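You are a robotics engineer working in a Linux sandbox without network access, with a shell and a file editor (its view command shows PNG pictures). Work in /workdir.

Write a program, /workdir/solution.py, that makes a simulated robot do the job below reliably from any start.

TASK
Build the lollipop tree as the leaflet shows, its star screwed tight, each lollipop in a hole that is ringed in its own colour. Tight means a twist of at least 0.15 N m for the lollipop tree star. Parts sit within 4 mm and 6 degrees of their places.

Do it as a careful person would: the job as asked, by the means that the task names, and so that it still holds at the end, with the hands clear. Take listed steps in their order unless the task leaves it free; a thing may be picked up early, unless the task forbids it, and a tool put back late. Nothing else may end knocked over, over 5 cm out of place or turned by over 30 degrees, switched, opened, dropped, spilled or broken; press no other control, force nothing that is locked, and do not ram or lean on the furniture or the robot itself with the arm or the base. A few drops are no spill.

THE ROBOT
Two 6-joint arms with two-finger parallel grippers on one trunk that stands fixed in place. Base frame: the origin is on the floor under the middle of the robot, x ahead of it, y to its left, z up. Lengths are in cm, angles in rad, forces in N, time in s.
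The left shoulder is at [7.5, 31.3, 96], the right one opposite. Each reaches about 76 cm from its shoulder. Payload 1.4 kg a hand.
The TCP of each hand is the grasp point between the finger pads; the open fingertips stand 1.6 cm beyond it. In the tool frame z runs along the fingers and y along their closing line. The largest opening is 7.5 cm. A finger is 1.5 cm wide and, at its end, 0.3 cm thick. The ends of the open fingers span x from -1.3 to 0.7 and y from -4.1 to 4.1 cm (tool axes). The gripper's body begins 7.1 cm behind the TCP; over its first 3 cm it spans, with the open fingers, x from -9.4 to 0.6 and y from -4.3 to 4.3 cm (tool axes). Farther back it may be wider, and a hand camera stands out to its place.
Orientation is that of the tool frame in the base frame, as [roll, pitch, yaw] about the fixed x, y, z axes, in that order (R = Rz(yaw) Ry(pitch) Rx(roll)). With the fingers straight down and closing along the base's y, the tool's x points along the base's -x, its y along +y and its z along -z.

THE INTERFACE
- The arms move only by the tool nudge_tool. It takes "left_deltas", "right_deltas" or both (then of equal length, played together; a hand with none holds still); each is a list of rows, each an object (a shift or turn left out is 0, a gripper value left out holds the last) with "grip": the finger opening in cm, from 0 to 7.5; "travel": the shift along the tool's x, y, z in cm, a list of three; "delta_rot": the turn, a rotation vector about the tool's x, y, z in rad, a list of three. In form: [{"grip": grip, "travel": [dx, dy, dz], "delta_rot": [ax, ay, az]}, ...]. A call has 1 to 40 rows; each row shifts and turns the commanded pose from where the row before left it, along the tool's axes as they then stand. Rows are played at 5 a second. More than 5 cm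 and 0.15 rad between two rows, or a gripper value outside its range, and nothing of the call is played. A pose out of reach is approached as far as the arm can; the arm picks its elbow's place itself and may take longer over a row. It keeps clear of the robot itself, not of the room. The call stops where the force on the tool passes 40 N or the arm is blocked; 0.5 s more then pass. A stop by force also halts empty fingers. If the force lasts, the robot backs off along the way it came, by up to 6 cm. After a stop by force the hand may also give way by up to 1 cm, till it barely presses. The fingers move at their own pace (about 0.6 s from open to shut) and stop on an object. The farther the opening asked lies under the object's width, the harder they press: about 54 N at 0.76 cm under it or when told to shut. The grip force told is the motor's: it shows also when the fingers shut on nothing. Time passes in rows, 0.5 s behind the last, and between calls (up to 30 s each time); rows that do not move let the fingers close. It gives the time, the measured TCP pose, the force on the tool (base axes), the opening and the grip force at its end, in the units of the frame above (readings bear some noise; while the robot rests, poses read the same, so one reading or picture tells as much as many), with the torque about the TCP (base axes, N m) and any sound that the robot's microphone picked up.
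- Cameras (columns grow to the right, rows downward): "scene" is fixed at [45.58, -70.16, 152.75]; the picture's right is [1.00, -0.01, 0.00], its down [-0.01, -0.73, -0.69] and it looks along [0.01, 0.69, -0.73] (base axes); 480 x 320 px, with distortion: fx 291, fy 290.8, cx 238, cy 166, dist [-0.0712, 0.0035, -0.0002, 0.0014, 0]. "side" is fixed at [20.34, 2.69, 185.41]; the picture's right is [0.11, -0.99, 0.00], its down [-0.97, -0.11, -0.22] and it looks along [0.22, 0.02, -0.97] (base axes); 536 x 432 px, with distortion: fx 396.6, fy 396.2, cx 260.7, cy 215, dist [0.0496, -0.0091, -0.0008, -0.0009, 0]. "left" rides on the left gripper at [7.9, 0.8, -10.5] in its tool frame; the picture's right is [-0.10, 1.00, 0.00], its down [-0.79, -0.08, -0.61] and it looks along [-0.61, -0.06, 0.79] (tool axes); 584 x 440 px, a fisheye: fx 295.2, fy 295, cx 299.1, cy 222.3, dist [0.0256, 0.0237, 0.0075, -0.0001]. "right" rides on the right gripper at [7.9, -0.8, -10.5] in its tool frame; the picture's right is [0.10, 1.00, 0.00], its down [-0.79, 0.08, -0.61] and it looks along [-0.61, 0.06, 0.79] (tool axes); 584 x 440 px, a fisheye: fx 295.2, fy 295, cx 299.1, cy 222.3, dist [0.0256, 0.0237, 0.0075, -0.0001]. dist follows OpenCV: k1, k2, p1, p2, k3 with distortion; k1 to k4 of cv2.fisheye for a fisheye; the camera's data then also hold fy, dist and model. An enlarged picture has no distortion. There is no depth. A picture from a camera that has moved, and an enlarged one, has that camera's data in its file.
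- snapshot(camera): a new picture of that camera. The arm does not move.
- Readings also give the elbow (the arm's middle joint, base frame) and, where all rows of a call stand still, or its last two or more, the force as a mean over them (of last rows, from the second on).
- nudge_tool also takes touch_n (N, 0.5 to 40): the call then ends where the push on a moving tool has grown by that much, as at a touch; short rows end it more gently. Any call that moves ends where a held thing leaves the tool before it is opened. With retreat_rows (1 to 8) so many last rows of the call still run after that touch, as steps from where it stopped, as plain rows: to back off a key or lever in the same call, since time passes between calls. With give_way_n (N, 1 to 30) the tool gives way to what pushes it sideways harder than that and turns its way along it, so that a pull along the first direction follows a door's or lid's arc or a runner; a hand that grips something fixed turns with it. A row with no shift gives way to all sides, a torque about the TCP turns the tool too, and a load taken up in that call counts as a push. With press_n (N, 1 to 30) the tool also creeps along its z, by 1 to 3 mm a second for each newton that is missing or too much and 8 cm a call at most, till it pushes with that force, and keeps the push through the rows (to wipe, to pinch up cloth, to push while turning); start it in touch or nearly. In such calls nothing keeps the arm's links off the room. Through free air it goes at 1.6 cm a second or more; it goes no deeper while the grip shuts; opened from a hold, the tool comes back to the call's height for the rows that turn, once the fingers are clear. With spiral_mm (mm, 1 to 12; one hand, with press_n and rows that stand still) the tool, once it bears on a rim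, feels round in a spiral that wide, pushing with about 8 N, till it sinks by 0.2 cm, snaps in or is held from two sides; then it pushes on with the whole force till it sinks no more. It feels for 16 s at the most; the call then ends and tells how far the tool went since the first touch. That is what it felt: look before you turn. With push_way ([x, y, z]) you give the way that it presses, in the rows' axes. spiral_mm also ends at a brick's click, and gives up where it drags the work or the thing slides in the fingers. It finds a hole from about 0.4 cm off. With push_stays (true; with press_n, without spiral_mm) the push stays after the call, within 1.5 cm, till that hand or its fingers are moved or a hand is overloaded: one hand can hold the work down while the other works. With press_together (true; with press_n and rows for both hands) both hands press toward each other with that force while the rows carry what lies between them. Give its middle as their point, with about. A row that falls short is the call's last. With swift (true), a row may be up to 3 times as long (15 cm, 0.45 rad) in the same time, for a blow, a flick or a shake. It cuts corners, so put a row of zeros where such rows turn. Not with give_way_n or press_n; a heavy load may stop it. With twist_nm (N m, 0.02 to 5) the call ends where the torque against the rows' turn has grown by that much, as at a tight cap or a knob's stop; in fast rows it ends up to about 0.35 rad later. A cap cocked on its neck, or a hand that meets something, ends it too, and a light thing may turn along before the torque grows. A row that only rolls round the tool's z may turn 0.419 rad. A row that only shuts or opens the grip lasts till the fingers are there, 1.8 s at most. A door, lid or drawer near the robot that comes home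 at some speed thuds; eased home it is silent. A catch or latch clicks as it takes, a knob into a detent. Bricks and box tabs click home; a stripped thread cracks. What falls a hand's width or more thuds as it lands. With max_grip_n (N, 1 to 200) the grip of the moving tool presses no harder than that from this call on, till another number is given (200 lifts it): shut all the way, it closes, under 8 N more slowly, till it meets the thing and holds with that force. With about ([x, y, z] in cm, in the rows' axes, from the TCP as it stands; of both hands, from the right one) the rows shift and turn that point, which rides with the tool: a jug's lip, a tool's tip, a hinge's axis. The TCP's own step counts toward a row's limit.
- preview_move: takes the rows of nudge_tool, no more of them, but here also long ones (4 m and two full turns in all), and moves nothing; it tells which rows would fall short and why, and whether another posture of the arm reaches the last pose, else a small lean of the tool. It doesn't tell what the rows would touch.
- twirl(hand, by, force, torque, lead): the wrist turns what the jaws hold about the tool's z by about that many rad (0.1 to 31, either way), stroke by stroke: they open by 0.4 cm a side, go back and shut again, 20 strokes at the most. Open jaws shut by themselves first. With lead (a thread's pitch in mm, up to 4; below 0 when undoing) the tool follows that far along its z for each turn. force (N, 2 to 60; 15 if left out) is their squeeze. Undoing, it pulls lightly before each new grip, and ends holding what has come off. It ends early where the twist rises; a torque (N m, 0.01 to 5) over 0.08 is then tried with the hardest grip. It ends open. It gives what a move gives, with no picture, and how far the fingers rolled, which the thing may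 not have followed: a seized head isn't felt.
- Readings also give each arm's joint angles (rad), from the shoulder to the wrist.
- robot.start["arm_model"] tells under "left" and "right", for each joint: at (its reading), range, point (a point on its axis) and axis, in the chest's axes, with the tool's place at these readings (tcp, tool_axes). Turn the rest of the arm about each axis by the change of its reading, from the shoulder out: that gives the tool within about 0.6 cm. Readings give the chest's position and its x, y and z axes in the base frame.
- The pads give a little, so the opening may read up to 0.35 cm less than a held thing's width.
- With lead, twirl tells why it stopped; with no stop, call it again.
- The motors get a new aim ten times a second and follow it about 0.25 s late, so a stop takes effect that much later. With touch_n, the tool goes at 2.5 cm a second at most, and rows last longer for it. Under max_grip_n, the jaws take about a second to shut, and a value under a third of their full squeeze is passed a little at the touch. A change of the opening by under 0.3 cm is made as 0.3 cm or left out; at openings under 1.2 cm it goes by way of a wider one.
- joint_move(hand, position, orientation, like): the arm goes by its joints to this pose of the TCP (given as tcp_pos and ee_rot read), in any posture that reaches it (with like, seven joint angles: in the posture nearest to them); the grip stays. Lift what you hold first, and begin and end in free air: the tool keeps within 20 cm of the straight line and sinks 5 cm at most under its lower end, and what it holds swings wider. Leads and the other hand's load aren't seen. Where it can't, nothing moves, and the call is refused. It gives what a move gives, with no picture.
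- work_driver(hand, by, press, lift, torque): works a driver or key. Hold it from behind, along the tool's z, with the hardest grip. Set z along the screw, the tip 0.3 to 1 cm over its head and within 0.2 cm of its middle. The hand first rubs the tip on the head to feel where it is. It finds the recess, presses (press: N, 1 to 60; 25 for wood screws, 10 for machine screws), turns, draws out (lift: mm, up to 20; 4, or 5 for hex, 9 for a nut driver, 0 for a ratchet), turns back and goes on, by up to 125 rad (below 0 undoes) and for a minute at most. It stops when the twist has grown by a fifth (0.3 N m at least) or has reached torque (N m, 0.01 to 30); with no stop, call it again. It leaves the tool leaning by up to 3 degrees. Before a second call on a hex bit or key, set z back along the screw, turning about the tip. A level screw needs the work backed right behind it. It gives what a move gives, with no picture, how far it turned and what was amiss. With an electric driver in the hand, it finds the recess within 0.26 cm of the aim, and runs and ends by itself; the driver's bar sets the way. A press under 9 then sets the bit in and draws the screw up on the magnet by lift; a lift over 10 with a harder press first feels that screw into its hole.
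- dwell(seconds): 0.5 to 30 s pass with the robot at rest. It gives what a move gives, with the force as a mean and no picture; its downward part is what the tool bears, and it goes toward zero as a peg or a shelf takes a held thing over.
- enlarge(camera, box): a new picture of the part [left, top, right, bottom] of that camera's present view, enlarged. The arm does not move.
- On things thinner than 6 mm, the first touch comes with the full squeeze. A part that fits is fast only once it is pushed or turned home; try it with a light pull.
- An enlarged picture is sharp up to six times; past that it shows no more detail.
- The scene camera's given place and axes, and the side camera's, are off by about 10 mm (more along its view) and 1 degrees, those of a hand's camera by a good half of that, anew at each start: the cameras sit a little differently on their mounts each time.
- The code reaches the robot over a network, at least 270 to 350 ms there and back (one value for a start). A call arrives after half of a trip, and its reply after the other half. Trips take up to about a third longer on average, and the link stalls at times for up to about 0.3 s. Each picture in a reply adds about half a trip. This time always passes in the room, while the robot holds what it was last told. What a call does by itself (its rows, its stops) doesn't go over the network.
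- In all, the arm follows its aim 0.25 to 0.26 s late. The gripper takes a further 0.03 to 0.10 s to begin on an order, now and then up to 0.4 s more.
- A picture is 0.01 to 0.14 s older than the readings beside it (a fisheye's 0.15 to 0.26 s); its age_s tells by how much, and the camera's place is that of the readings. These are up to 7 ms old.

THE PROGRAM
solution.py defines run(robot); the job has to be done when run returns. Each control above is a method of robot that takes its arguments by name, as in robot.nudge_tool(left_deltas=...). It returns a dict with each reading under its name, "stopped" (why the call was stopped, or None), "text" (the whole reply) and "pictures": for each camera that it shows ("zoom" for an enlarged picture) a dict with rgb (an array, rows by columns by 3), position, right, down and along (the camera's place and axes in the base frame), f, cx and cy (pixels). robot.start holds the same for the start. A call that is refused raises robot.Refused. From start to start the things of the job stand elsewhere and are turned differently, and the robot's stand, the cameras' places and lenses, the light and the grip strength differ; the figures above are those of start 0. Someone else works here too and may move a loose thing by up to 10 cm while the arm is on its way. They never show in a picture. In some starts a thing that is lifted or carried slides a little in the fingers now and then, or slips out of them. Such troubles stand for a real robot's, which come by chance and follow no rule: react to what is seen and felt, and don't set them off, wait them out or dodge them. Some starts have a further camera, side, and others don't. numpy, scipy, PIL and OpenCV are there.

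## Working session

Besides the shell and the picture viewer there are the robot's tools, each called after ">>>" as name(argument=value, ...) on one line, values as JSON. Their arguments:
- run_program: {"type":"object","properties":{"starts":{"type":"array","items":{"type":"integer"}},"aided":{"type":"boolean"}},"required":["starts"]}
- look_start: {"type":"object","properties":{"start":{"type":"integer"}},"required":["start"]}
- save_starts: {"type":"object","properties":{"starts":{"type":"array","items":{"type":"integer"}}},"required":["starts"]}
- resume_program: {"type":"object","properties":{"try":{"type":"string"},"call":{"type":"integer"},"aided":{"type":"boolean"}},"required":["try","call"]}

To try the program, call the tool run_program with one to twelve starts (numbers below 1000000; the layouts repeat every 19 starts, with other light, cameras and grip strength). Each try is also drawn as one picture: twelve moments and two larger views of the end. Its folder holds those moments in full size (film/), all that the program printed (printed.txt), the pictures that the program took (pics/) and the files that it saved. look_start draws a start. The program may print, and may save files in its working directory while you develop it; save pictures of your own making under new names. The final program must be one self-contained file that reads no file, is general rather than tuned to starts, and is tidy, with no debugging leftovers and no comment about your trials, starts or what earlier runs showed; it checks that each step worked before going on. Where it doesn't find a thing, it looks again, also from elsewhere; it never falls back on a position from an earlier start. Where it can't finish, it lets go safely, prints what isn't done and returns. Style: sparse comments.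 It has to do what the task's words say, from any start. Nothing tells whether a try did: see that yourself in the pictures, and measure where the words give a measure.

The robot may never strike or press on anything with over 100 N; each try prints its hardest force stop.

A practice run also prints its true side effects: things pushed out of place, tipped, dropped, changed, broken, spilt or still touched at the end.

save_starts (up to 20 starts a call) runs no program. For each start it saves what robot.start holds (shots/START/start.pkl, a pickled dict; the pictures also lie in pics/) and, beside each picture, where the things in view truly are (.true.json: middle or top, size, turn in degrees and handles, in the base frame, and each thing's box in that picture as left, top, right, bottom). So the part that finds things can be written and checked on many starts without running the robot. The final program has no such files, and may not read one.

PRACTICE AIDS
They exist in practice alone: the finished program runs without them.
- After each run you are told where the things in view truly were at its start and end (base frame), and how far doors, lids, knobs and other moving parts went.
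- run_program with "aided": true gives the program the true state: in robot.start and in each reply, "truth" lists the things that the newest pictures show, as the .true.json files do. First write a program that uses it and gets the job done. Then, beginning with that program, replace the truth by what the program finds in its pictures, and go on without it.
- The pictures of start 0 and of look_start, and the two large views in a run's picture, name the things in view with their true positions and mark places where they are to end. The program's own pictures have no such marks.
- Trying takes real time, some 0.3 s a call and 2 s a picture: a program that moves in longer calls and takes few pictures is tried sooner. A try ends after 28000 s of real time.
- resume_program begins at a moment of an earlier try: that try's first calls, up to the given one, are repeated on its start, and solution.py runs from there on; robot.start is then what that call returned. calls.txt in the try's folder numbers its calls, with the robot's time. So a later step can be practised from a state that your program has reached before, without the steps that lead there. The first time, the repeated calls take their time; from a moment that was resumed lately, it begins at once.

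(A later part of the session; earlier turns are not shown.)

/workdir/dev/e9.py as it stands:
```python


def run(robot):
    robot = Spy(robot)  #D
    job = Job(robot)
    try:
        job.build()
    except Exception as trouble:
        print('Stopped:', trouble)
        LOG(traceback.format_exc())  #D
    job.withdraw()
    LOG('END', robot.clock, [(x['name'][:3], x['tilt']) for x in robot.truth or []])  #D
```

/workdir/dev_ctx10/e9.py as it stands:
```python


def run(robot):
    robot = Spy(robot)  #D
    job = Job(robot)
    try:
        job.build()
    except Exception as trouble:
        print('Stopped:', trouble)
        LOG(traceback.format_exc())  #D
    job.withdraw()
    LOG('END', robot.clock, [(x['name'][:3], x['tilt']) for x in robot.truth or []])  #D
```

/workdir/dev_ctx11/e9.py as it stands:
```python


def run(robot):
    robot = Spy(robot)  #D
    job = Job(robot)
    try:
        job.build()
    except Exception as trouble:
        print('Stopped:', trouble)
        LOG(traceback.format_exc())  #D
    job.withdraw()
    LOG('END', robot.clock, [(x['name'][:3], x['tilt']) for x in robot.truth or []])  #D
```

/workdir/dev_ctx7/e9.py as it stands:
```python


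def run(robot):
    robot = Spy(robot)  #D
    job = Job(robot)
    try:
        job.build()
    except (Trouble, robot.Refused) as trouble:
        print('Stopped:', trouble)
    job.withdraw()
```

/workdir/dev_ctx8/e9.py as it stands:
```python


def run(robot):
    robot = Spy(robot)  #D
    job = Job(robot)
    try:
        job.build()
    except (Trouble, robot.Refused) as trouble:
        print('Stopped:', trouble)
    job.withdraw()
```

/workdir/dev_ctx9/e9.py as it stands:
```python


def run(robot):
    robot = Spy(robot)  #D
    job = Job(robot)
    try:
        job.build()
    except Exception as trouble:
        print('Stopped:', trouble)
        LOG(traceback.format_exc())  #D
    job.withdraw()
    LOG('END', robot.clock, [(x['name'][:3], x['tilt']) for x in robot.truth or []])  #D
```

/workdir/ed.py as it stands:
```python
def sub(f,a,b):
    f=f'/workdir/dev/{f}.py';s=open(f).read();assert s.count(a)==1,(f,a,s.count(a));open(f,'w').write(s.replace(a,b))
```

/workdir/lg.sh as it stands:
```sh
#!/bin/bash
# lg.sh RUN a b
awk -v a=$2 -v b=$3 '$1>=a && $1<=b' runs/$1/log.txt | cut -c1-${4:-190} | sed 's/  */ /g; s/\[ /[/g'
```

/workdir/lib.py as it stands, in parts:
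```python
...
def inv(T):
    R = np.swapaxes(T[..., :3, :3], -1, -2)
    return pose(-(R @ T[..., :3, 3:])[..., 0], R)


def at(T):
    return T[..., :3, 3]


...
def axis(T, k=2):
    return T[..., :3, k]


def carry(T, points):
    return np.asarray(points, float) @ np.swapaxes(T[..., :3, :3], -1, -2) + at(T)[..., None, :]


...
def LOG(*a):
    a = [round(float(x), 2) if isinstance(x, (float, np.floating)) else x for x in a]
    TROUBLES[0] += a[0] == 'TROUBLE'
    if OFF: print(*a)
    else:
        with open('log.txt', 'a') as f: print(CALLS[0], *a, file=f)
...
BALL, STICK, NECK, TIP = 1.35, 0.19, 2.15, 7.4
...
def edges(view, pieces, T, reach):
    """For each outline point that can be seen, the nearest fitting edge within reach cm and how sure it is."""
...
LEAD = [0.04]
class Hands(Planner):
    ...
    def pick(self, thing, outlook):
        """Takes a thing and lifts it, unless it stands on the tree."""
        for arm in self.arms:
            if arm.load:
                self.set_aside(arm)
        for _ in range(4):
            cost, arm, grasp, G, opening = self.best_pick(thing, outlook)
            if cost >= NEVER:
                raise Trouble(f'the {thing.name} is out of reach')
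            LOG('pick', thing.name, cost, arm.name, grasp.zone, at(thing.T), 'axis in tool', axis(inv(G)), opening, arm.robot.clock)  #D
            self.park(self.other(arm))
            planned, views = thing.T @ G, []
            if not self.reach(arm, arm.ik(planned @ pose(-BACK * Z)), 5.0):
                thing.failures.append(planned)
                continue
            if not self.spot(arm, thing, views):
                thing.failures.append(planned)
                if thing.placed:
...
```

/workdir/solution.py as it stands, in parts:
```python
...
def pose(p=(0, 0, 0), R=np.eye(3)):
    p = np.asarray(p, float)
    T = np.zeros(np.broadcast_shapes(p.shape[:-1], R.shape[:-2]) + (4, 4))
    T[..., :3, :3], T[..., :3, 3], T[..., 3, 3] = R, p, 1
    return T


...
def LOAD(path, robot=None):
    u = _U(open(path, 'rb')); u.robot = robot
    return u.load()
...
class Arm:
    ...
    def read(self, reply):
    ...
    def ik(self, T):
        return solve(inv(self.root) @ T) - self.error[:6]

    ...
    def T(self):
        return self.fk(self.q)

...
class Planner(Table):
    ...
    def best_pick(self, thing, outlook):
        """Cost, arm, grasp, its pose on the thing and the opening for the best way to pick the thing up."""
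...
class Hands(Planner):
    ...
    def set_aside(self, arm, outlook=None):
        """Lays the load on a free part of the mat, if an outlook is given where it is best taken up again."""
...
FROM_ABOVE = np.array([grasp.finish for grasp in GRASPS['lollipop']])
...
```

>>> run_program(starts=[10,6,8,7,16,5], aided=true)

```text
start 10: the program ran to its end; ended at 415 s after 248 calls; force stops 0; side effects: none; picture: runs/059_start10/film.png
truly, at the start (base frame, cm): lollipop tree trunk middle [34.5, 22.3, 82.9], turned 46.0 degrees; lollipop tree upper tier middle [34.4, 45.5, 76.4], turned -146.0 degrees; lollipop tree bead middle [28.0, -16.0, 76.2], turned -90.0 degrees; red ball lollipop middle [46.1, 41.6, 76.2], turned -122.0 degrees; orange ball lollipop middle [46.6, -22.4, 79.3], turned -90.0 degrees; green ball lollipop middle [42.5, -39.9, 75.3], turned 31.0 degrees; blue ball lollipop middle [39.6, 20.6, 79.3], turned -90.0 degrees; purple ball lollipop middle [46.6, -28.4, 79.3], turned -90.0 degrees; red ball lollipop middle [49.9, 23.3, 76.2], turned 9.0 degrees; orange ball lollipop middle [25.5, 34.3, 76.2], turned -95.0 degrees; green ball lollipop middle [46.6, -34.4, 79.3], turned -90.0 degrees; blue ball lollipop middle [31.9, 32.8, 76.2], turned -49.0 degrees; purple ball lollipop middle [36.8, 33.3, 76.2], turned 175.0 degrees; pink ball lollipop middle [39.6, -16.5, 79.3], turned -90.0 degrees; pink ball lollipop middle [46.6, 32.6, 79.3], turned -90.0 degrees; pink ball lollipop middle [46.4, -16.4, 79.3], turned -90.0 degrees
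truly, at the end (base frame, cm): lollipop tree trunk middle [34.5, 22.3, 82.9], turned 46.0 degrees; lollipop tree upper tier middle [34.4, 45.5, 76.4], turned -146.0 degrees; lollipop tree bead middle [28.0, -16.0, 76.2], turned -90.0 degrees; red ball lollipop middle [46.1, 41.6, 76.2], turned -122.0 degrees; orange ball lollipop middle [34.5, -13.4, 75.8], turned 24.0 degrees; green ball lollipop middle [42.5, -39.9, 75.3], turned 31.0 degrees; blue ball lollipop middle [22.9, -6.9, 75.8], turned 156.0 degrees; purple ball lollipop middle [27.0, -28.9, 75.8], turned 40.0 degrees; red ball lollipop middle [49.9, 23.3, 76.2], turned 9.0 degrees; orange ball lollipop middle [25.4, 34.1, 76.2], turned -100.0 degrees; green ball lollipop middle [30.4, -29.3, 76.2], turned -178.0 degrees; blue ball lollipop middle [31.9, 32.8, 76.2], turned -49.0 degrees; purple ball lollipop middle [36.8, 33.3, 76.2], turned 175.0 degrees; pink ball lollipop middle [31.6, -23.1, 75.8], turned 16.0 degrees; pink ball lollipop middle [23.8, 28.3, 75.8], turned -21.0 degrees; pink ball lollipop middle [25.5, -33.4, 76.2], turned -164.0 degrees

start 6: the program ran to its end; ended at 262 s after 169 calls; force stops 0; side effects: none; picture: runs/059_start6/film.png
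truly, at the start (base frame, cm): lollipop tree trunk middle [33.9, 25.9, 82.9], turned 59.0 degrees; lollipop tree upper tier middle [22.1, 42.3, 76.4], turned -171.0 degrees; lollipop tree bead middle [28.0, -11.0, 76.2], turned -90.0 degrees; red ball lollipop middle [43.0, 48.9, 76.2], turned 60.0 degrees; orange ball lollipop middle [43.5, -35.3, 75.3], turned 19.0 degrees; green ball lollipop middle [28.4, -32.0, 76.2], turned -20.0 degrees; blue ball lollipop middle [26.5, 28.9, 76.2], turned -59.0 degrees; purple ball lollipop middle [46.6, -23.4, 79.3], turned -90.0 degrees; red ball lollipop middle [46.8, 23.8, 77.3], turned -10.0 degrees; orange ball lollipop middle [40.2, 29.9, 78.0], turned 61.0 degrees; green ball lollipop middle [50.2, -35.5, 76.2], turned -152.0 degrees; blue ball lollipop middle [44.1, 35.6, 75.8], turned -9.0 degrees; purple ball lollipop middle [40.6, 42.0, 76.2], turned 91.0 degrees; pink ball lollipop middle [39.6, -11.5, 79.3], turned -90.0 degrees; pink ball lollipop middle [35.3, 50.4, 76.2], turned -69.0 degrees; pink ball lollipop middle [34.5, -35.1, 76.2], turned -113.0 degrees
truly, at the end (base frame, cm): lollipop tree trunk middle [33.9, 25.9, 82.9], turned 59.0 degrees; lollipop tree upper tier middle [22.1, 42.3, 76.4], turned -171.0 degrees; lollipop tree bead middle [28.0, -11.0, 76.2], turned -90.0 degrees; red ball lollipop middle [43.0, 48.9, 76.2], turned 60.0 degrees; orange ball lollipop middle [43.5, -35.3, 75.3], turned 19.0 degrees; green ball lollipop middle [28.4, -32.0, 76.2], turned -20.0 degrees; blue ball lollipop middle [26.5, 28.9, 76.2], turned -59.0 degrees; purple ball lollipop middle [31.9, -19.0, 75.8], turned -156.0 degrees; red ball lollipop middle [46.8, 23.8, 77.3], turned -10.0 degrees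; orange ball lollipop middle [40.2, 29.9, 78.0], turned 61.0 degrees; green ball lollipop middle [50.2, -35.5, 76.2], turned -152.0 degrees; blue ball lollipop middle [44.1, 35.6, 75.8], turned -9.0 degrees; purple ball lollipop middle [40.6, 42.0, 76.2], turned 92.0 degrees; pink ball lollipop middle [22.0, -5.7, 75.8], turned -129.0 degrees; pink ball lollipop middle [35.3, 50.4, 76.2], turned -69.0 degrees; pink ball lollipop middle [34.5, -35.1, 76.2], turned -113.0 degrees

start 8: the program ran to its end; ended at 339 s after 219 calls; force stops 0; side effects: none; picture: runs/059_start8/film.png
truly, at the start (base frame, cm): lollipop tree trunk middle [36.4, 22.4, 82.9], turned 42.0 degrees; lollipop tree upper tier middle [27.5, 33.0, 76.4], turned -90.0 degrees; lollipop tree bead middle [32.3, -38.0, 76.2], turned 16.0 degrees; red ball lollipop middle [38.2, 39.7, 76.2], turned 160.0 degrees; orange ball lollipop middle [48.2, -40.6, 75.3], turned -38.0 degrees; green ball lollipop middle [39.4, -28.6, 79.3], turned -90.0 degrees; blue ball lollipop middle [21.3, 23.4, 76.2], turned 167.0 degrees; purple ball lollipop middle [40.0, -39.3, 76.2], turned 138.0 degrees; red ball lollipop middle [45.5, 8.8, 78.0], turned -161.0 degrees; orange ball lollipop middle [39.2, 46.2, 75.3], turned 134.0 degrees; green ball lollipop middle [46.6, -34.4, 79.3], turned -90.0 degrees; blue ball lollipop middle [46.7, 42.2, 76.2], turned -112.0 degrees; purple ball lollipop middle [37.6, 33.1, 76.2], turned 160.0 degrees; pink ball lollipop middle [39.6, -16.5, 79.3], turned -90.0 degrees; pink ball lollipop middle [29.5, 43.7, 75.3], turned 175.0 degrees; pink ball lollipop middle [46.4, -16.4, 79.3], turned -90.0 degrees
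truly, at the end (base frame, cm): lollipop tree trunk middle [36.4, 22.4, 82.9], turned 42.0 degrees; lollipop tree upper tier middle [27.5, 33.0, 76.4], turned -90.0 degrees; lollipop tree bead middle [32.3, -38.0, 76.2], turned 16.0 degrees; red ball lollipop middle [38.2, 39.7, 76.2], turned 160.0 degrees; orange ball lollipop middle [48.2, -40.6, 75.3], turned -38.0 degrees; green ball lollipop middle [37.0, -21.9, 75.8], turned 170.0 degrees; blue ball lollipop middle [21.3, 23.4, 76.2], turned 167.0 degrees; purple ball lollipop middle [40.0, -39.3, 76.2], turned 138.0 degrees; red ball lollipop middle [45.5, 8.8, 78.0], turned -161.0 degrees; orange ball lollipop middle [39.2, 46.2, 75.3], turned 134.0 degrees; green ball lollipop middle [21.0, -19.6, 75.8], turned 56.0 degrees; blue ball lollipop middle [46.7, 42.2, 76.2], turned -112.0 degrees; purple ball lollipop middle [37.6, 33.1, 76.2], turned 160.0 degrees; pink ball lollipop middle [26.9, -14.1, 75.8], turned 57.0 degrees; pink ball lollipop middle [29.5, 43.7, 75.3], turned 175.0 degrees; pink ball lollipop middle [24.5, -31.7, 75.8], turned 175.0 degrees

start 7: the program ran to its end; ended at 358 s after 239 calls; force stops 0; side effects: none; picture: runs/059_start7/film.png
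truly, at the start (base frame, cm): lollipop tree trunk middle [33.5, 26.5, 82.9], turned 147.0 degrees; lollipop tree upper tier middle [32.4, 39.0, 76.4], turned -105.0 degrees; lollipop tree bead middle [38.0, -11.0, 76.2], turned -90.0 degrees; red ball lollipop middle [51.6, 38.4, 76.2], turned -145.0 degrees; orange ball lollipop middle [56.6, -17.4, 79.3], turned -90.0 degrees; green ball lollipop middle [51.9, -32.8, 76.2], turned -132.0 degrees; blue ball lollipop middle [61.7, 25.8, 76.2], turned -55.0 degrees; purple ball lollipop middle [56.6, -23.4, 79.3], turned -90.0 degrees; red ball lollipop middle [56.4, 25.6, 79.3], turned -90.0 degrees; orange ball lollipop middle [56.0, 50.4, 76.2], turned 45.0 degrees; green ball lollipop middle [56.6, -29.4, 79.3], turned -90.0 degrees; blue ball lollipop middle [52.3, 31.4, 76.2], turned -178.0 degrees; purple ball lollipop middle [51.1, 43.1, 76.2], turned 30.0 degrees; pink ball lollipop middle [45.1, -35.2, 75.3], turned 47.0 degrees; pink ball lollipop middle [47.1, 32.4, 76.2], turned -8.0 degrees; pink ball lollipop middle [56.4, -11.4, 79.3], turned -90.0 degrees
truly, at the end (base frame, cm): lollipop tree trunk middle [33.5, 26.5, 82.9], turned 147.0 degrees; lollipop tree upper tier middle [32.4, 39.0, 76.4], turned -105.0 degrees; lollipop tree bead middle [38.0, -11.0, 76.2], turned -90.0 degrees; red ball lollipop middle [51.6, 38.4, 76.2], turned -145.0 degrees; orange ball lollipop middle [43.7, -24.7, 76.2], turned -118.0 degrees; green ball lollipop middle [51.9, -32.8, 76.2], turned -132.0 degrees; blue ball lollipop middle [61.7, 25.8, 76.2], turned -55.0 degrees; purple ball lollipop middle [39.2, -9.9, 76.2], turned 69.0 degrees; red ball lollipop middle [41.0, 40.5, 75.8], turned 11.0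 degrees; orange ball lollipop middle [56.0, 50.4, 76.2], turned 45.0 degrees; green ball lollipop middle [35.4, -21.5, 75.8], turned -170.0 degrees; blue ball lollipop middle [52.3, 31.4, 76.2], turned -178.0 degrees; purple ball lollipop middle [51.1, 43.1, 76.2], turned 30.0 degrees; pink ball lollipop middle [45.1, -35.2, 75.3], turned 47.0 degrees; pink ball lollipop middle [47.1, 32.4, 76.2], turned -8.0 degrees; pink ball lollipop middle [48.8, -8.5, 76.2], turned -43.0 degrees

start 16: the program ran to its end; ended at 391 s after 236 calls; force stops 0; side effects: wk lolly on the floor; picture: runs/059_start16/film.png
truly, at the start (base frame, cm): lollipop tree trunk middle [33.0, 20.0, 83.0], turned -90.0 degrees; lollipop tree upper tier middle [33.2, 31.4, 76.4], turned -38.0 degrees; lollipop tree bead middle [33.0, -16.0, 76.2], turned -90.0 degrees; red ball lollipop middle [45.7, 42.0, 76.2], turned -23.0 degrees; orange ball lollipop middle [51.6, -22.4, 79.3], turned -90.0 degrees; green ball lollipop middle [42.3, -37.0, 76.2], turned 88.0 degrees; blue ball lollipop middle [53.4, 45.7, 75.3], turned 127.0 degrees; purple ball lollipop middle [51.6, -28.4, 79.3], turned -90.0 degrees; red ball lollipop middle [60.6, 21.8, 75.3], turned -29.0 degrees; orange ball lollipop middle [44.4, 26.4, 79.3], turned -90.0 degrees; green ball lollipop middle [42.4, -41.3, 76.2], turned -145.0 degrees; blue ball lollipop middle [40.0, 46.2, 75.3], turned -90.0 degrees; purple ball lollipop middle [50.6, 40.8, 76.2], turned 127.0 degrees; pink ball lollipop middle [44.6, -16.5, 79.3], turned -90.0 degrees; pink ball lollipop middle [35.2, 43.7, 76.2], turned 91.0 degrees; pink ball lollipop middle [51.4, -16.4, 79.3], turned -90.0 degrees
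truly, at the end (base frame, cm): lollipop tree trunk middle [33.0, 20.0, 83.0], turned -90.0 degrees; lollipop tree upper tier middle [33.2, 31.4, 76.4], turned -38.0 degrees; lollipop tree bead middle [33.0, -15.9, 76.2], turned -90.0 degrees; red ball lollipop middle [45.7, 42.0, 76.2], turned -23.0 degrees; orange ball lollipop middle [34.8, -16.2, 76.2], turned 141.0 degrees; green ball lollipop middle [42.3, -37.3, 76.2], turned 94.0 degrees; blue ball lollipop middle [53.4, 45.7, 75.3], turned 127.0 degrees; purple ball lollipop middle [13.4, -34.2, 0.9], turned -16.0 degrees; red ball lollipop middle [60.6, 21.8, 75.3], turned -29.0 degrees; orange ball lollipop middle [38.7, 22.5, 75.8], turned -5.0 degrees; green ball lollipop middle [42.6, -41.8, 74.9], turned -147.0 degrees; blue ball lollipop middle [40.0, 46.2, 75.3], turned -90.0 degrees; purple ball lollipop middle [50.6, 40.8, 76.2], turned 128.0 degrees; pink ball lollipop middle [39.9, -33.2, 75.8], turned -30.0 degrees; pink ball lollipop middle [35.2, 43.7, 76.2], turned 91.0 degrees; pink ball lollipop middle [37.2, -22.3, 76.2], turned 142.0 degrees

start 5: the program ran to its end; ended at 346 s after 215 calls; force stops 0; side effects: none; picture: runs/059_start5/film.png
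truly, at the start (base frame, cm): lollipop tree trunk middle [65.4, 37.8, 75.5], turned -87.0 degrees; lollipop tree upper tier middle [32.7, 43.0, 76.4], turned 37.0 degrees; lollipop tree bead middle [33.0, -11.0, 76.2], turned -90.0 degrees; red ball lollipop middle [51.4, 43.4, 79.3], turned -90.0 degrees; orange ball lollipop middle [47.0, -32.6, 76.2], turned -90.0 degrees; green ball lollipop middle [31.0, -31.3, 76.2], turned -1.0 degrees; blue ball lollipop middle [37.1, 30.9, 76.2], turned 76.0 degrees; purple ball lollipop middle [52.2, -31.6, 76.2], turned 85.0 degrees; red ball lollipop middle [63.8, 26.7, 75.3], turned 144.0 degrees; orange ball lollipop middle [44.4, 31.4, 79.3], turned -90.0 degrees; green ball lollipop middle [39.6, -31.6, 76.2], turned 136.0 degrees; blue ball lollipop middle [45.8, 43.5, 76.2], turned -140.0 degrees; purple ball lollipop middle [57.5, 25.7, 75.3], turned 98.0 degrees; pink ball lollipop middle [44.6, -11.5, 79.3], turned -90.0 degrees; pink ball lollipop middle [47.8, 48.9, 75.3], turned 169.0 degrees; pink ball lollipop middle [51.4, -11.4, 79.3], turned -90.0 degrees
truly, at the end (base frame, cm): lollipop tree trunk middle [65.4, 37.8, 75.5], turned -87.0 degrees; lollipop tree upper tier middle [32.7, 43.0, 76.4], turned 37.0 degrees; lollipop tree bead middle [33.0, -11.0, 76.2], turned -90.0 degrees; red ball lollipop middle [35.5, -29.5, 75.8], turned -19.0 degrees; orange ball lollipop middle [47.0, -32.6, 76.2], turned -90.0 degrees; green ball lollipop middle [31.0, -31.3, 76.2], turned -1.0 degrees; blue ball lollipop middle [37.1, 30.9, 76.2], turned 76.0 degrees; purple ball lollipop middle [52.2, -31.6, 76.2], turned 85.0 degrees; red ball lollipop middle [63.8, 26.7, 75.3], turned 144.0 degrees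; orange ball lollipop middle [40.5, 38.3, 75.8], turned 177.0 degrees; green ball lollipop middle [39.6, -31.6, 76.2], turned 136.0 degrees; blue ball lollipop middle [45.8, 43.5, 76.2], turned -140.0 degrees; purple ball lollipop middle [57.5, 25.7, 75.3], turned 98.0 degrees; pink ball lollipop middle [27.9, 3.1, 76.2], turned -102.0 degrees; pink ball lollipop middle [47.8, 48.9, 75.3], turned 169.0 degrees; pink ball lollipop middle [41.2, -20.5, 75.8], turned 11.0 degrees
```

```bash
cd /workdir; for s in 10 6 8 7 16 5; do echo == $s; grep -E " pick | lifted | bound | led |trouble" runs/059_start$s/log.txt | sed 's/  */ /g; s/lollipop//; s/axis in tool//' | cut -c1-90; done
```

```text
== 10
117 pick orange  0.98 right ball [ 47.03 -22.93 82.21]  [-0.17 0. -0.98] 4.22 178.1
127 led 0.03 [0.03 0. 0.62] [0.15 0.26 0.39]
128 lifted [0.23 0.08 3.57] [-0.04 0.18 0.34]
134 trouble Lost('the orange  got lost')
134 pick green  0.97 right ball [ 46.79 -35.07 82.3 ]  [-0.17 0. -0.98] 4.22 229.8
144 led 0.04 [-0.05 -0.01 1.08] [ 0.51 -0.17 0.42]
145 lifted [ 0.38 -0.09 3.43] [ 0.08 -0.1 0.31]
151 trouble Lost('the green  got lost')
151 pick blue  1.0 left ball [40.75 20.3 82.38]  [-0.17 0. -0.98] 4.22 256.3
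166 led 0.03 [-0.04 -0.06 0.47] [ 0.4 -0.16 0.49]
167 lifted [ 0.23 -0.15 3.65] [ 0.12 -0.06 0.35]
173 trouble Lost('the blue  got lost')
173 pick purple  0.97 right ball [ 46.94 -29.01 82.32]  [-0.17 0. -0.98] 4.22 289.9
185 led 0.04 [-0.04 0.02 1.09] [0.48 0.16 0.4 ]
186 lifted [0.27 0.07 3.38] [0.18 0.11 0.37]
192 trouble Lost('the purple  got lost')
192 pick pink  0.97 right ball [ 46.74 -16.92 82.26]  [-0.17 0. -0.98] 4.22 322.2
204 led 0.03 [-0. -0. 0.57] [0.2 0.3 0.51]
205 lifted [0.05 0.03 3.45] [0.15 0.26 0.49]
211 trouble Lost('the pink  got lost')
211 pick pink  0.96 right ball [ 40.13 -16.99 82.24]  [-0.17 0. -0.98] 4.22 357.0
222 led 0.04 [0.02 0.02 0.98] [0.4 0.19 0.41]
223 lifted [0.42 0.2 3.55] [-0. 0. 0.3]
229 trouble Lost('the pink  got lost')
229 pick pink  0.97 left ball [48.02 32.23 82.32]  [-0.17 0. -0.98] 4.22 384.5
241 led 0.03 [-0.01 -0.02 0.5 ] [0.39 0.06 0.45]
242 lifted [ 0.25 -0.01 3.36] [0.12 0.05 0.48]
248 trouble Lost('the pink  got lost')
== 6
117 pick purple  0.96 right ball [ 45.45 -24.12 83.02]  [-0.17 0. -0.98] 4.22 167.9
127 led 0.03 [ 0.01 -0.01 0.54] [0.2 0.06 0.34]
128 lifted [0.15 0.04 3.38] [0.06 0.02 0.44]
134 trouble Lost('the purple  got lost')
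134 pick pink  0.96 right ball [ 38.56 -12.19 83.2 ]  [-0.17 0. -0.98] 4.22 213.2
145 led 0.04 [-0.01 -0.01 1.22] [0.36 0.2 0.5 ]
146 lifted [0.39 0.27 3.88] [-0.04 -0.08 0.26]
152 trouble Lost('the pink  got lost')
152 pick pink  0.96 right ball [ 38.1 -18.46 83.22]  [-0.17 0. -0.98] 4.22 237.3
162 led 0.03 [0.02 0. 0.35] [ 0.17 -0.03 0.53]
163 lifted [0.13 0.07 3.58] [ 0.05 -0.1 0.41]
169 trouble Lost('the pink  got lost')
== 8
123 pick green  0.96 right ball [ 38.62 -29.14 82.96]  [-0.17 0. -0.98] 4.22 174.6
135 led 0.03 [ 0. -0. 0.56] [ 0.27 -0.17 0.28]
136 lifted [ 0.15 -0.01 3.81] [ 0.12 -0.16 0.17]
143 trouble Lost('the green  got lost')
143 pick green  0.96 right ball [ 45.88 -34.79 82.85]  [-0.17 0. -0.98] 4.22 224.0
153 led 0.04 [-0.04 0.02 1.13] [ 0.39 -0.08 0.45]
154 lifted [0.2 0. 3.47] [ 0.15 -0.07 0.4 ]
160 trouble Lost('the green  got lost')
160 pick pink  0.97 right ball [ 45.75 -16.8 82.98]  [-0.17 0. -0.98] 4.22 250.2
172 led 0.03 [0.02 0.04 0.56] [0.12 0.09 0.43]
173 lifted [0.18 0.11 3.58] [-0.04 0.01 0.31]
179 trouble Lost('the pink  got lost')
179 pick pink  0.98 right ball [ 38.71 -23.1 83.04]  [-0.17 0. -0.98] 4.22 280.4
193 led 0.04 [-0.08 0. 1.05] [ 0.39 -0.01 0.37]
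194 lifted [0.28 0.13 3.76] [ 0.03 -0.13 0.25]
200 trouble Lost('the pink  got lost')
200 pick pink  0.96 right ball [ 39.21 -16.92 83.09]  [-0.17 0. -0.98] 4.22 312.0
212 led 0.03 [ 0. -0. 0.47] [ 0.19 -0.09 0.28]
213 lifted [0.13 0.06 3.63] [ 0.07 -0.15 0.19]
219 trouble Lost('the pink  got lost')
== 7
120 pick red  1.22 left ball [56.26 25.36 82.71]  [-0.34 0. -0.94] 4.22 159.8
131 led 0.03 [-0.03 0.01 0.67] [ 0.47 -0.04 0.45]
132 lifted [ 0.14 -0.01 3.25] [ 0.3 -0.02 0.51]
138 trouble Lost('the red  got lost')
138 pick orange  1.36 right ball [ 56.39 -17.67 82.68]  [-0.34 0. -0.94] 4.22 213.1
154 led 0.04 [-0.03 -0.07 1.41] [ 0.58 -0.08 0.61]
155 lifted [0.36 0.04 3.11] [ 0.18 -0.19 0.66]
161 trouble Lost('the orange  got lost')
161 pick green  1.26 right ball [ 56.34 -29.75 82.78]  [-0.34 0. -0.94] 4.22 245.3
172 led 0.03 [ 0. -0.03 0.48] [ 0.46 -0.1 0.49]
173 lifted [ 0.24 -0.02 3.19] [ 0.22 -0.1 0.42]
179 trouble Lost('the green  got lost')
179 pick purple  1.23 right ball [ 56.41 -23.72 82.76]  [-0.34 0. -0.94] 4.22 270.5
193 led 0.04 [0. 0.02 1.19] [ 0.59 -0.05 0.65]
194 lifted [0.53 0.11 3.3 ] [ 0.06 -0.14 0.34]
200 trouble Lost('the purple  got lost')
200 pick pink  1.54 right ball [ 56.05 -11.67 82.76]  [-0.17 -0.26 -0.95] 4.22 298.2
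213 led 0.03 [0.05 0.07 0.74] [0.13 0.26 0.41]
214 lifted [0.17 0.14 3.3 ] [0.01 0.19 0.42]
220 trouble Lost('the pink  got lost')
220 pick pink  0.99 right ball [ 49.03 -18.08 82.91]  [-0.17 0. -0.98] 4.22 329.0
232 led 0.04 [-0. -0.03 1.02] [0.55 0.29 0.69]
233 lifted [0.57 0.15 3.53] [-0.02 0.11 0.27]
239 trouble Lost('the pink  got lost')
== 16
120 pick orange  1.07 right ball [ 51.8 -21.98 82.49]  [-0.17 0. -0.98] 4.22 181.5
134 led 0.03 [-0.01 -0. 0.58] [ 0.3 -0.08 0.63]
135 lifted [0.16 0.04 3.5 ] [ 0.13 -0.12 0.47]
141 trouble Lost('the orange  got lost')
141 pick orange  0.96 left ball [44.22 26.68 82.6 ]  [-0.17 0. -0.98] 4.22 234.7
155 led 0.04 [0.12 0.01 0.98] [0.39 0.2 0.49]
156 lifted [0.31 0.01 3.55] [0.2 0.2 0.29]
162 trouble Lost('the orange  got lost')
162 pick purple  1.0 right ball [ 51.86 -28. 82.52]  [-0.17 0. -0.98] 4.22 266.0
178 led 0.03 [-0.03 -0.02 0.53] [ 0.32 -0.24 0.52]
179 lifted [ 0.18 -0.02 3.34] [ 0.11 -0.23 0.49]
185 trouble Lost('the purple  got lost')
185 pick pink  1.07 right ball [ 51.38 -15.95 82.52]  [-0.17 0. -0.98] 4.22 302.8
194 led 0.04 [0.08 0.06 1.34] [0.36 0.18 0.68]
195 lifted [0.35 0.25 3.42] [ 0.08 -0.01 0.56]
201 trouble Lost('the pink  got lost')
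201 pick pink  0.97 right ball [ 44.74 -16.19 82.56]  [-0.17 0. -0.98] 4.22 331.7
211 led 0.03 [0.06 0.04 0.59] [0.09 0.12 0.36]
212 lifted [0.12 0.09 3.5 ] [0.03 0.06 0.35]
218 trouble Lost('the pink  got lost')
218 pick pink  0.96 right ball [ 44.38 -22.41 82.55]  [-0.17 0. -0.98] 4.22 359.8
229 led 0.04 [0.02 0.08 1.08] [0.41 0.09 0.35]
230 lifted [0.33 0.15 3.47] [0.1 0.01 0.31]
236 trouble Lost('the pink  got lost')
== 5
120 pick red  1.0 left ball [48.67 45.64 82.96]  [-0.17 0. -0.98] 4.22 179.4
134 led 0.03 [-0.03 0.02 0.67] [0.16 0.04 0.59]
135 lifted [0.01 0.04 3.51] [0.13 0.02 0.54]
141 trouble Lost('the red  got lost')
141 pick orange  0.96 left ball [42.16 33.24 83.13]  [-0.17 0. -0.98] 4.22 233.0
153 led 0.04 [-0.06 0.01 0.92] [0.47 0.07 0.44]
154 lifted [0.19 0.05 3.49] [0.22 0.03 0.32]
160 trouble Lost('the orange  got lost')
160 pick pink  1.21 right ball [51.41 -8.84 83.26]  [-0.34 0. -0.94] 4.22 262.8
171 led 0.03 [-0.04 0.04 0.42] [0.3 0.29 0.73]
172 lifted [0.21 0.25 3.31] [0.05 0.08 0.49]
178 trouble Lost('the pink  got lost')
178 pick pink  0.99 right ball [44.91 -9.39 83.2 ]  [-0.17 0. -0.98] 4.22 290.6
190 led 0.04 [-0.03 0.1 1.13] [0.36 0.33 0.53]
191 lifted [0.28 0.28 3.57] [0.05 0.15 0.19]
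197 trouble Lost('the pink  got lost')
197 pick pink  0.97 right ball [ 44.86 -15.62 83.11]  [-0.17 0. -0.98] 4.22 319.5
208 led 0.03 [-0.02 -0.01 0.54] [0.25 0.05 0.3 ]
209 lifted [0.15 0.08 3.53] [ 0.08 -0.05 0.2 ]
215 trouble Lost('the pink  got lost')
```

```bash
cd /workdir; grep -A14 "pick purple" runs/059_start16/log.txt | sed 's/  */ /g' | cut -c1-200; grep "set aside" runs/059_start*/log.txt | sed 's/  */ /g' | cut -c6-150
```

```text
162 pick purple lollipop 1.0 right ball [ 51.86 -28. 82.52] axis in tool [-0.17 0. -0.98] 4.22 266.0
167 spot purple lollipop [-0.01 0.12 0.06] [-0. 0. -0.] q 0.84
169 spot purple lollipop [-0.01 -0.01 0.01] [-0. 0. -0.] q 0.89
176 take right ball off [-0.02 0. 0.02] [-0.2 -0.16 -0.11]
177 width 2.6 2.62 54.1
178 led 0.03 [-0.03 -0.02 0.53] [ 0.32 -0.24 0.52]
179 lifted [ 0.18 -0.02 3.34] [ 0.11 -0.23 0.49]
180 evidence 6.06 3.77
180 hold purple lollipop right [-0.22 0.14 0.47] [-0.22 0.05 -0.97] moved [-0.03 0.14 -0.02] 3.77 q 0.83
180 TRUTH []
180 set aside purple lollipop [ 28.56 -25.14 78.01] [-0.17 -0.92 0.36] 7.8
185 SOUND heard thud, thud, thud, thud
185 trouble Lost('the purple lollipop got lost')
185 pick pink lollipop 1.07 right ball [ 51.38 -15.95 82.52] axis in tool [-0.17 0. -0.98] 4.22 302.8
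188 spot pink lollipop [-0.06 0.09 0.08] [ 0. -0. 0.] q 0.88
059_start10/log.txt:129 set aside orange lollipop [ 34.69 -17.18 79.35] [-0.04 -0.81 0.58] 12.55
059_start10/log.txt:146 set aside green lollipop [ 30.93 -32.62 79.35] [-0.04 -0.81 0.58] 12.53
059_start10/log.txt:168 set aside blue lollipop [25.88 -5.32 79.35] [0.51 0.63 0.58] 13.4
059_start10/log.txt:187 set aside purple lollipop [ 26.05 -30.2 77.78] [ 0.05 -0.93 0.36] 7.16
059_start10/log.txt:206 set aside pink lollipop [ 26.19 -36.62 77.78] [ 0.22 -0.91 0.36] 9.31
059_start10/log.txt:224 set aside pink lollipop [ 34.54 -24.97 79.35] [ 0.22 -0.78 0.58] 12.54
059_start10/log.txt:243 set aside pink lollipop [26.68 30.76 79.35] [0.14 0.8 0.58] 13.05
059_start16/log.txt:136 set aside orange lollipop [ 36.23 -18.75 78.01] [ 0.03 -0.93 0.36] 8.81
059_start16/log.txt:157 set aside orange lollipop [38.98 25.85 79.58] [0.07 0.81 0.58] 12.62
059_start16/log.txt:180 set aside purple lollipop [ 28.56 -25.14 78.01] [-0.17 -0.92 0.36] 7.8
059_start16/log.txt:196 set aside pink lollipop [ 39.14 -26.52 78.01] [-0.35 -0.86 0.36] 7.57
059_start16/log.txt:213 set aside pink lollipop [ 35.76 -33.67 78.51] [-0.65 -0.67 0.36] 10.39
059_start16/log.txt:231 set aside pink lollipop [ 28.71 -33.79 78.01] [-0.26 -0.9 0.36] 7.58
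059_start5/log.txt:136 set aside red lollipop [ 32.65 -25.18 78.63] [-0.18 0.92 0.36] 11.9
059_start5/log.txt:155 set aside orange lollipop [37.57 37.43 80.19] [-0.15 -0.8 0.58] 12.86
059_start5/log.txt:173 set aside pink lollipop [ 39.93 -16.18 78.63] [-0.32 0.88 0.36] 7.85
059_start5/log.txt:192 set aside pink lollipop [29.52 2.79 79.13] [ 0.59 -0.73 0.36] 12.16
059_start5/log.txt:210 set aside pink lollipop [29.38 7.84 78.63] [ 0.07 -0.93 0.36] 11.12
059_start6/log.txt:129 set aside purple lollipop [ 31.19 -22.29 80.13] [ 0.23 -0.78 0.58] 12.49
059_start6/log.txt:147 set aside pink lollipop [28.13 -3.25 80.13] [ 0.71 -0.4 0.58] 12.8
059_start6/log.txt:164 set aside pink lollipop [ 30.68 -27.95 80.13] [ 0.28 -0.77 0.58] 12.73
059_start7/log.txt:133 set aside red lollipop [39.68 43.29 78.29] [-0.18 0.91 0.36] 8.58
059_start7/log.txt:156 set aside orange lollipop [ 43.01 -22.77 78.29] [-0.31 0.88 0.36] 7.12
059_start7/log.txt:174 set aside green lollipop [ 34.18 -25.35 78.29] [ 0.36 -0.86 0.36] 7.89
059_start7/log.txt:195 set aside purple lollipop [39.69 -4.82 78.29] [-0.61 0.71 0.36] 7.46
059_start7/log.txt:215 set aside pink lollipop [45.89 -8.86 78.29] [-0.85 -0.37 0.36] 8.32
059_start7/log.txt:234 set aside pink lollipop [ 33.8 -31.64 78.29] [-0.06 -0.93 0.36] 8.44
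059_start8/log.txt:138 set aside green lollipop [ 33.64 -25.12 79.96] [-0.15 -0.8 0.58] 12.45
059_start8/log.txt:155 set aside green lollipop [ 25.48 -15.99 79.96] [-0.03 0.81 0.58] 13.67
059_start8/log.txt:174 set aside pink lollipop [ 23.95 -35.56 78.9 ] [-0.14 -0.92 0.36] 12.33
059_start8/log.txt:195 set aside pink lollipop [ 31.51 -33.12 79.96] [-0.32 -0.75 0.58] 12.59
059_start8/log.txt:214 set aside pink lollipop [ 31.15 -14.45 79.96] [ 0.57 -0.58 0.58] 12.71
```

```bash
cd /workdir; python - <<'E'
from ed import sub
sub('p7',"LEAD = [0.04]\n","")
sub('p7',"LEAD[0] if thing.kind == 'lollipop' and axis(thing.T)[2] > 0.9 else 0.012","0.035 if thing.kind == 'lollipop' and axis(thing.T)[2] > 0.9 else 0.012")
sub('p7',"        LOG('   led', LEAD[0], at(arm.T) - start, at(arm.bias)) if axis(thing.T)[2] > 0.9 else 0  #D\n","")
sub('p7',"""        best = np.argsort(cost)[:min(8""","""        # A lollipop rolls round its tip, so that has to be well away from the table's edges.
        inset = (carry(inv(self.mat), at(P) - TIP * axis(P))[:, :2] + self.mat_size).min(1)
        cost += (thing.kind == 'lollipop') * np.minimum(0.5 + fall, 2) * (13 - inset).clip(0)
        best = np.argsort(cost)[:min(8""")
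E
./lg.sh 058_start10 732 783 150 | cut -c1-150| head -50;  ./lg.sh 058_start10 1086 1120 150 | cut -c1-150
```

```text
732 tree [-0.17 -0.15 0.18] [0.09 -0.03 -0.34] q 0.69
732 ball [0.6 -0.57 5.8 ] from [0.39 0.04 5.65] q 0.84
732 LEAN green lollipop [0.6 -0.57 5.8 ] truth ([39.6, -6.8, 80.0], 7, -29.0) 1398.7
732 FILLED green [2.72 -8.37 0. ] 1398.7
732 pick green lollipop 12.74 right ball [43.93 -43.23 75.36] axis in tool [-0.85 0.5 0.15] 4.22 1398.7
735 evidence 7.14 0.73
735 spot green lollipop [0.17 -0.18 0.05] [-0.42 -0.25 0.54] q 0.48
737 evidence 7.07 0.55
737 spot green lollipop [-0.01 -0.05 -0.07] [0.39 0.23 -0.31] q 0.52
739 take right ball off [-0.05 -0.05 -0.09] [0.02 -0.08 -0.08]
740 width 2.6 2.62 56.2
743 evidence 6.93 1.8
743 hold green lollipop right [-0.11 0.1 0.97] [-0.84 0.52 0.17] moved [0.04 0.1 0.03] 1.8 q 0.63
743 setting 1000.02 1000.0 least 0.66
743 hand over green lollipop to left stick axis in tool [-0.87 0. 0.5 ] [27.47 -21.71 87.2 ] 1417.9
746 evidence 8.34 0.64
746 hold green lollipop right [-0.07 0.03 0.94] [-0.84 0.51 0.16] moved [0.04 -0.07 -0.03] 0.64 q 0.68
749 evidence 6.26 1.42
749 hold green lollipop left [-0.03 0.01 1.25] [-0.85 0.51 0.14] moved [0.04 -0.02 0.31] 1.42 q 0.85
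751 evidence 5.87 0.81
751 spot green lollipop [-0. 0.03 0.02] [-0.26 -0.73 0.24] q 0.69
756 take left stick off [0.06 -0. -0.08] [0.15 0.55 0.15]
757 width 0.28 0.38 56.4
762 hold green lollipop left [-5.72 0.79 3.18] [-0.89 0.13 0.43] moved [0.01 0.79 -0.6 ] 7.5 q 0.1
762 TROUBLE Lost('the green lollipop got lost') 
764 set aside green lollipop [23.59 -36.16 76.4 ] [-0.65 -0.76 0. ] 2.86
783 found green lollipop [23.76 -35.85 76.44] [-0.61 -0.79 -0.02]
783 pick green lollipop 6.39 right stick [23.76 -35.85 76.44] axis in tool [1. 0. -0.] 1.98 1494.6
1086 tree [-0.02 -0.15 0.21] [-0.06 -0.04 -2.06] q 0.75
1086 ball [0.52 0.63 5.92] from [0.8 0.36 5.8 ] q 0.91
1086 LEAN pink lollipop [0.52 0.63 5.92] truth ([39.6, 5.7, 89.7], 7, -132.0) 2053.5
1086 FILLED pink [3.25 3.25 9.6 ] 2053.5
1086 pick pink lollipop 1.65 right ball [40.06 -16.99 82.4 ] axis in tool [-0.17 0.26 -0.95] 4.22 2053.5
1092 spot pink lollipop [0.04 -0.71 0.12] [-0. -0. 0.] q 0.12
1092 TROUBLE Lost('the pink lollipop got lost') 
1104 found pink lollipop [43.69 -16.83 82.3 ] [0. 0. 1.]
1104 found pink lollipop [36.58 -17.03 82.49] [0. 0. 1.]
1104 pick pink lollipop 1.73 right ball [46.68 -16.92 82.4 ] axis in tool [-0.17 0.26 -0.95] 4.22 2083.0
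1108 spot pink lollipop [-0.04 -0.01 -0.04] [-0. -0. 0.] q 0.09
1108 TROUBLE Lost('the pink lollipop got lost') 
1120 found pink lollipop [50.62 -43.66 75.34] [0.8 -0.59 0. ]
1120 found pink lollipop [36.61 -17. 82.56] [0.08 -0.37 0.93]
1120 found pink lollipop [43.64 -16.74 82.58] [0. 0. 1.]
1120 pick pink lollipop 1.65 right ball [43.69 -16.83 82.3 ] axis in tool [-0.17 0.26 -0.95] 4.22 2110.2
```

```bash
cd /workdir; ./build.sh dev/e9.py; python -c "import os;os.environ['OFF']='1';exec(open('solution.py').read())"; cat > t38.py <<'E'
exec(open('tl.py').read())
t,=LOAD('runs/058_start10/at574.pkl')
x=[y for y in t.things if y.kind=='lollipop' and y.upright and not y.placed][0]
c,arm,g,G,o=t.best_pick(x,dict.fromkeys(t.arms,FROM_ABOVE))
x.T=pose(4*Z)@x.T;arm.q=arm.aim=arm.ik(x.T@G);arm.load=x;x.holder=arm;arm.hold=G;arm.grasp=g;arm.width=2.6
arm.robot=types.SimpleNamespace(clock=0)
t.park=lambda a:0
def r(*a,**k): return False
t.reach=r
try: t.set_aside(arm)
except Trouble as e: print(e)
print(at(t.mat),t.mat_size)
E
python t38.py
```

```text
set aside orange lollipop [ 31.95 -23.4   79.46] [-0.15 -0.8   0.58] 12.75
set aside orange lollipop [33.39 26.81 79.46] [-0.47 -0.66  0.58] 13.42
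set aside orange lollipop [ 38.82 -36.26  77.89] [-0.68 -0.63  0.36] 13.44
set aside orange lollipop [ 34.03 -31.94  79.46] [-0.35 -0.73  0.58] 13.49
set aside orange lollipop [ 31.23 -18.6   79.46] [-0.08 -0.81  0.58] 13.75
set aside orange lollipop [ 32.69 -22.11  79.46] [ 0.16 -0.8   0.58] 14.4
set aside orange lollipop [ 35.38 -20.34  79.96] [ 0.21 -0.79  0.58] 14.71
set aside orange lollipop [ 36.12 -20.82  79.46] [-0.19 -0.79  0.58] 14.86
there is no room for the orange lollipop
[35.65  1.58 74.9 ] [15.95 43.1 ]
```

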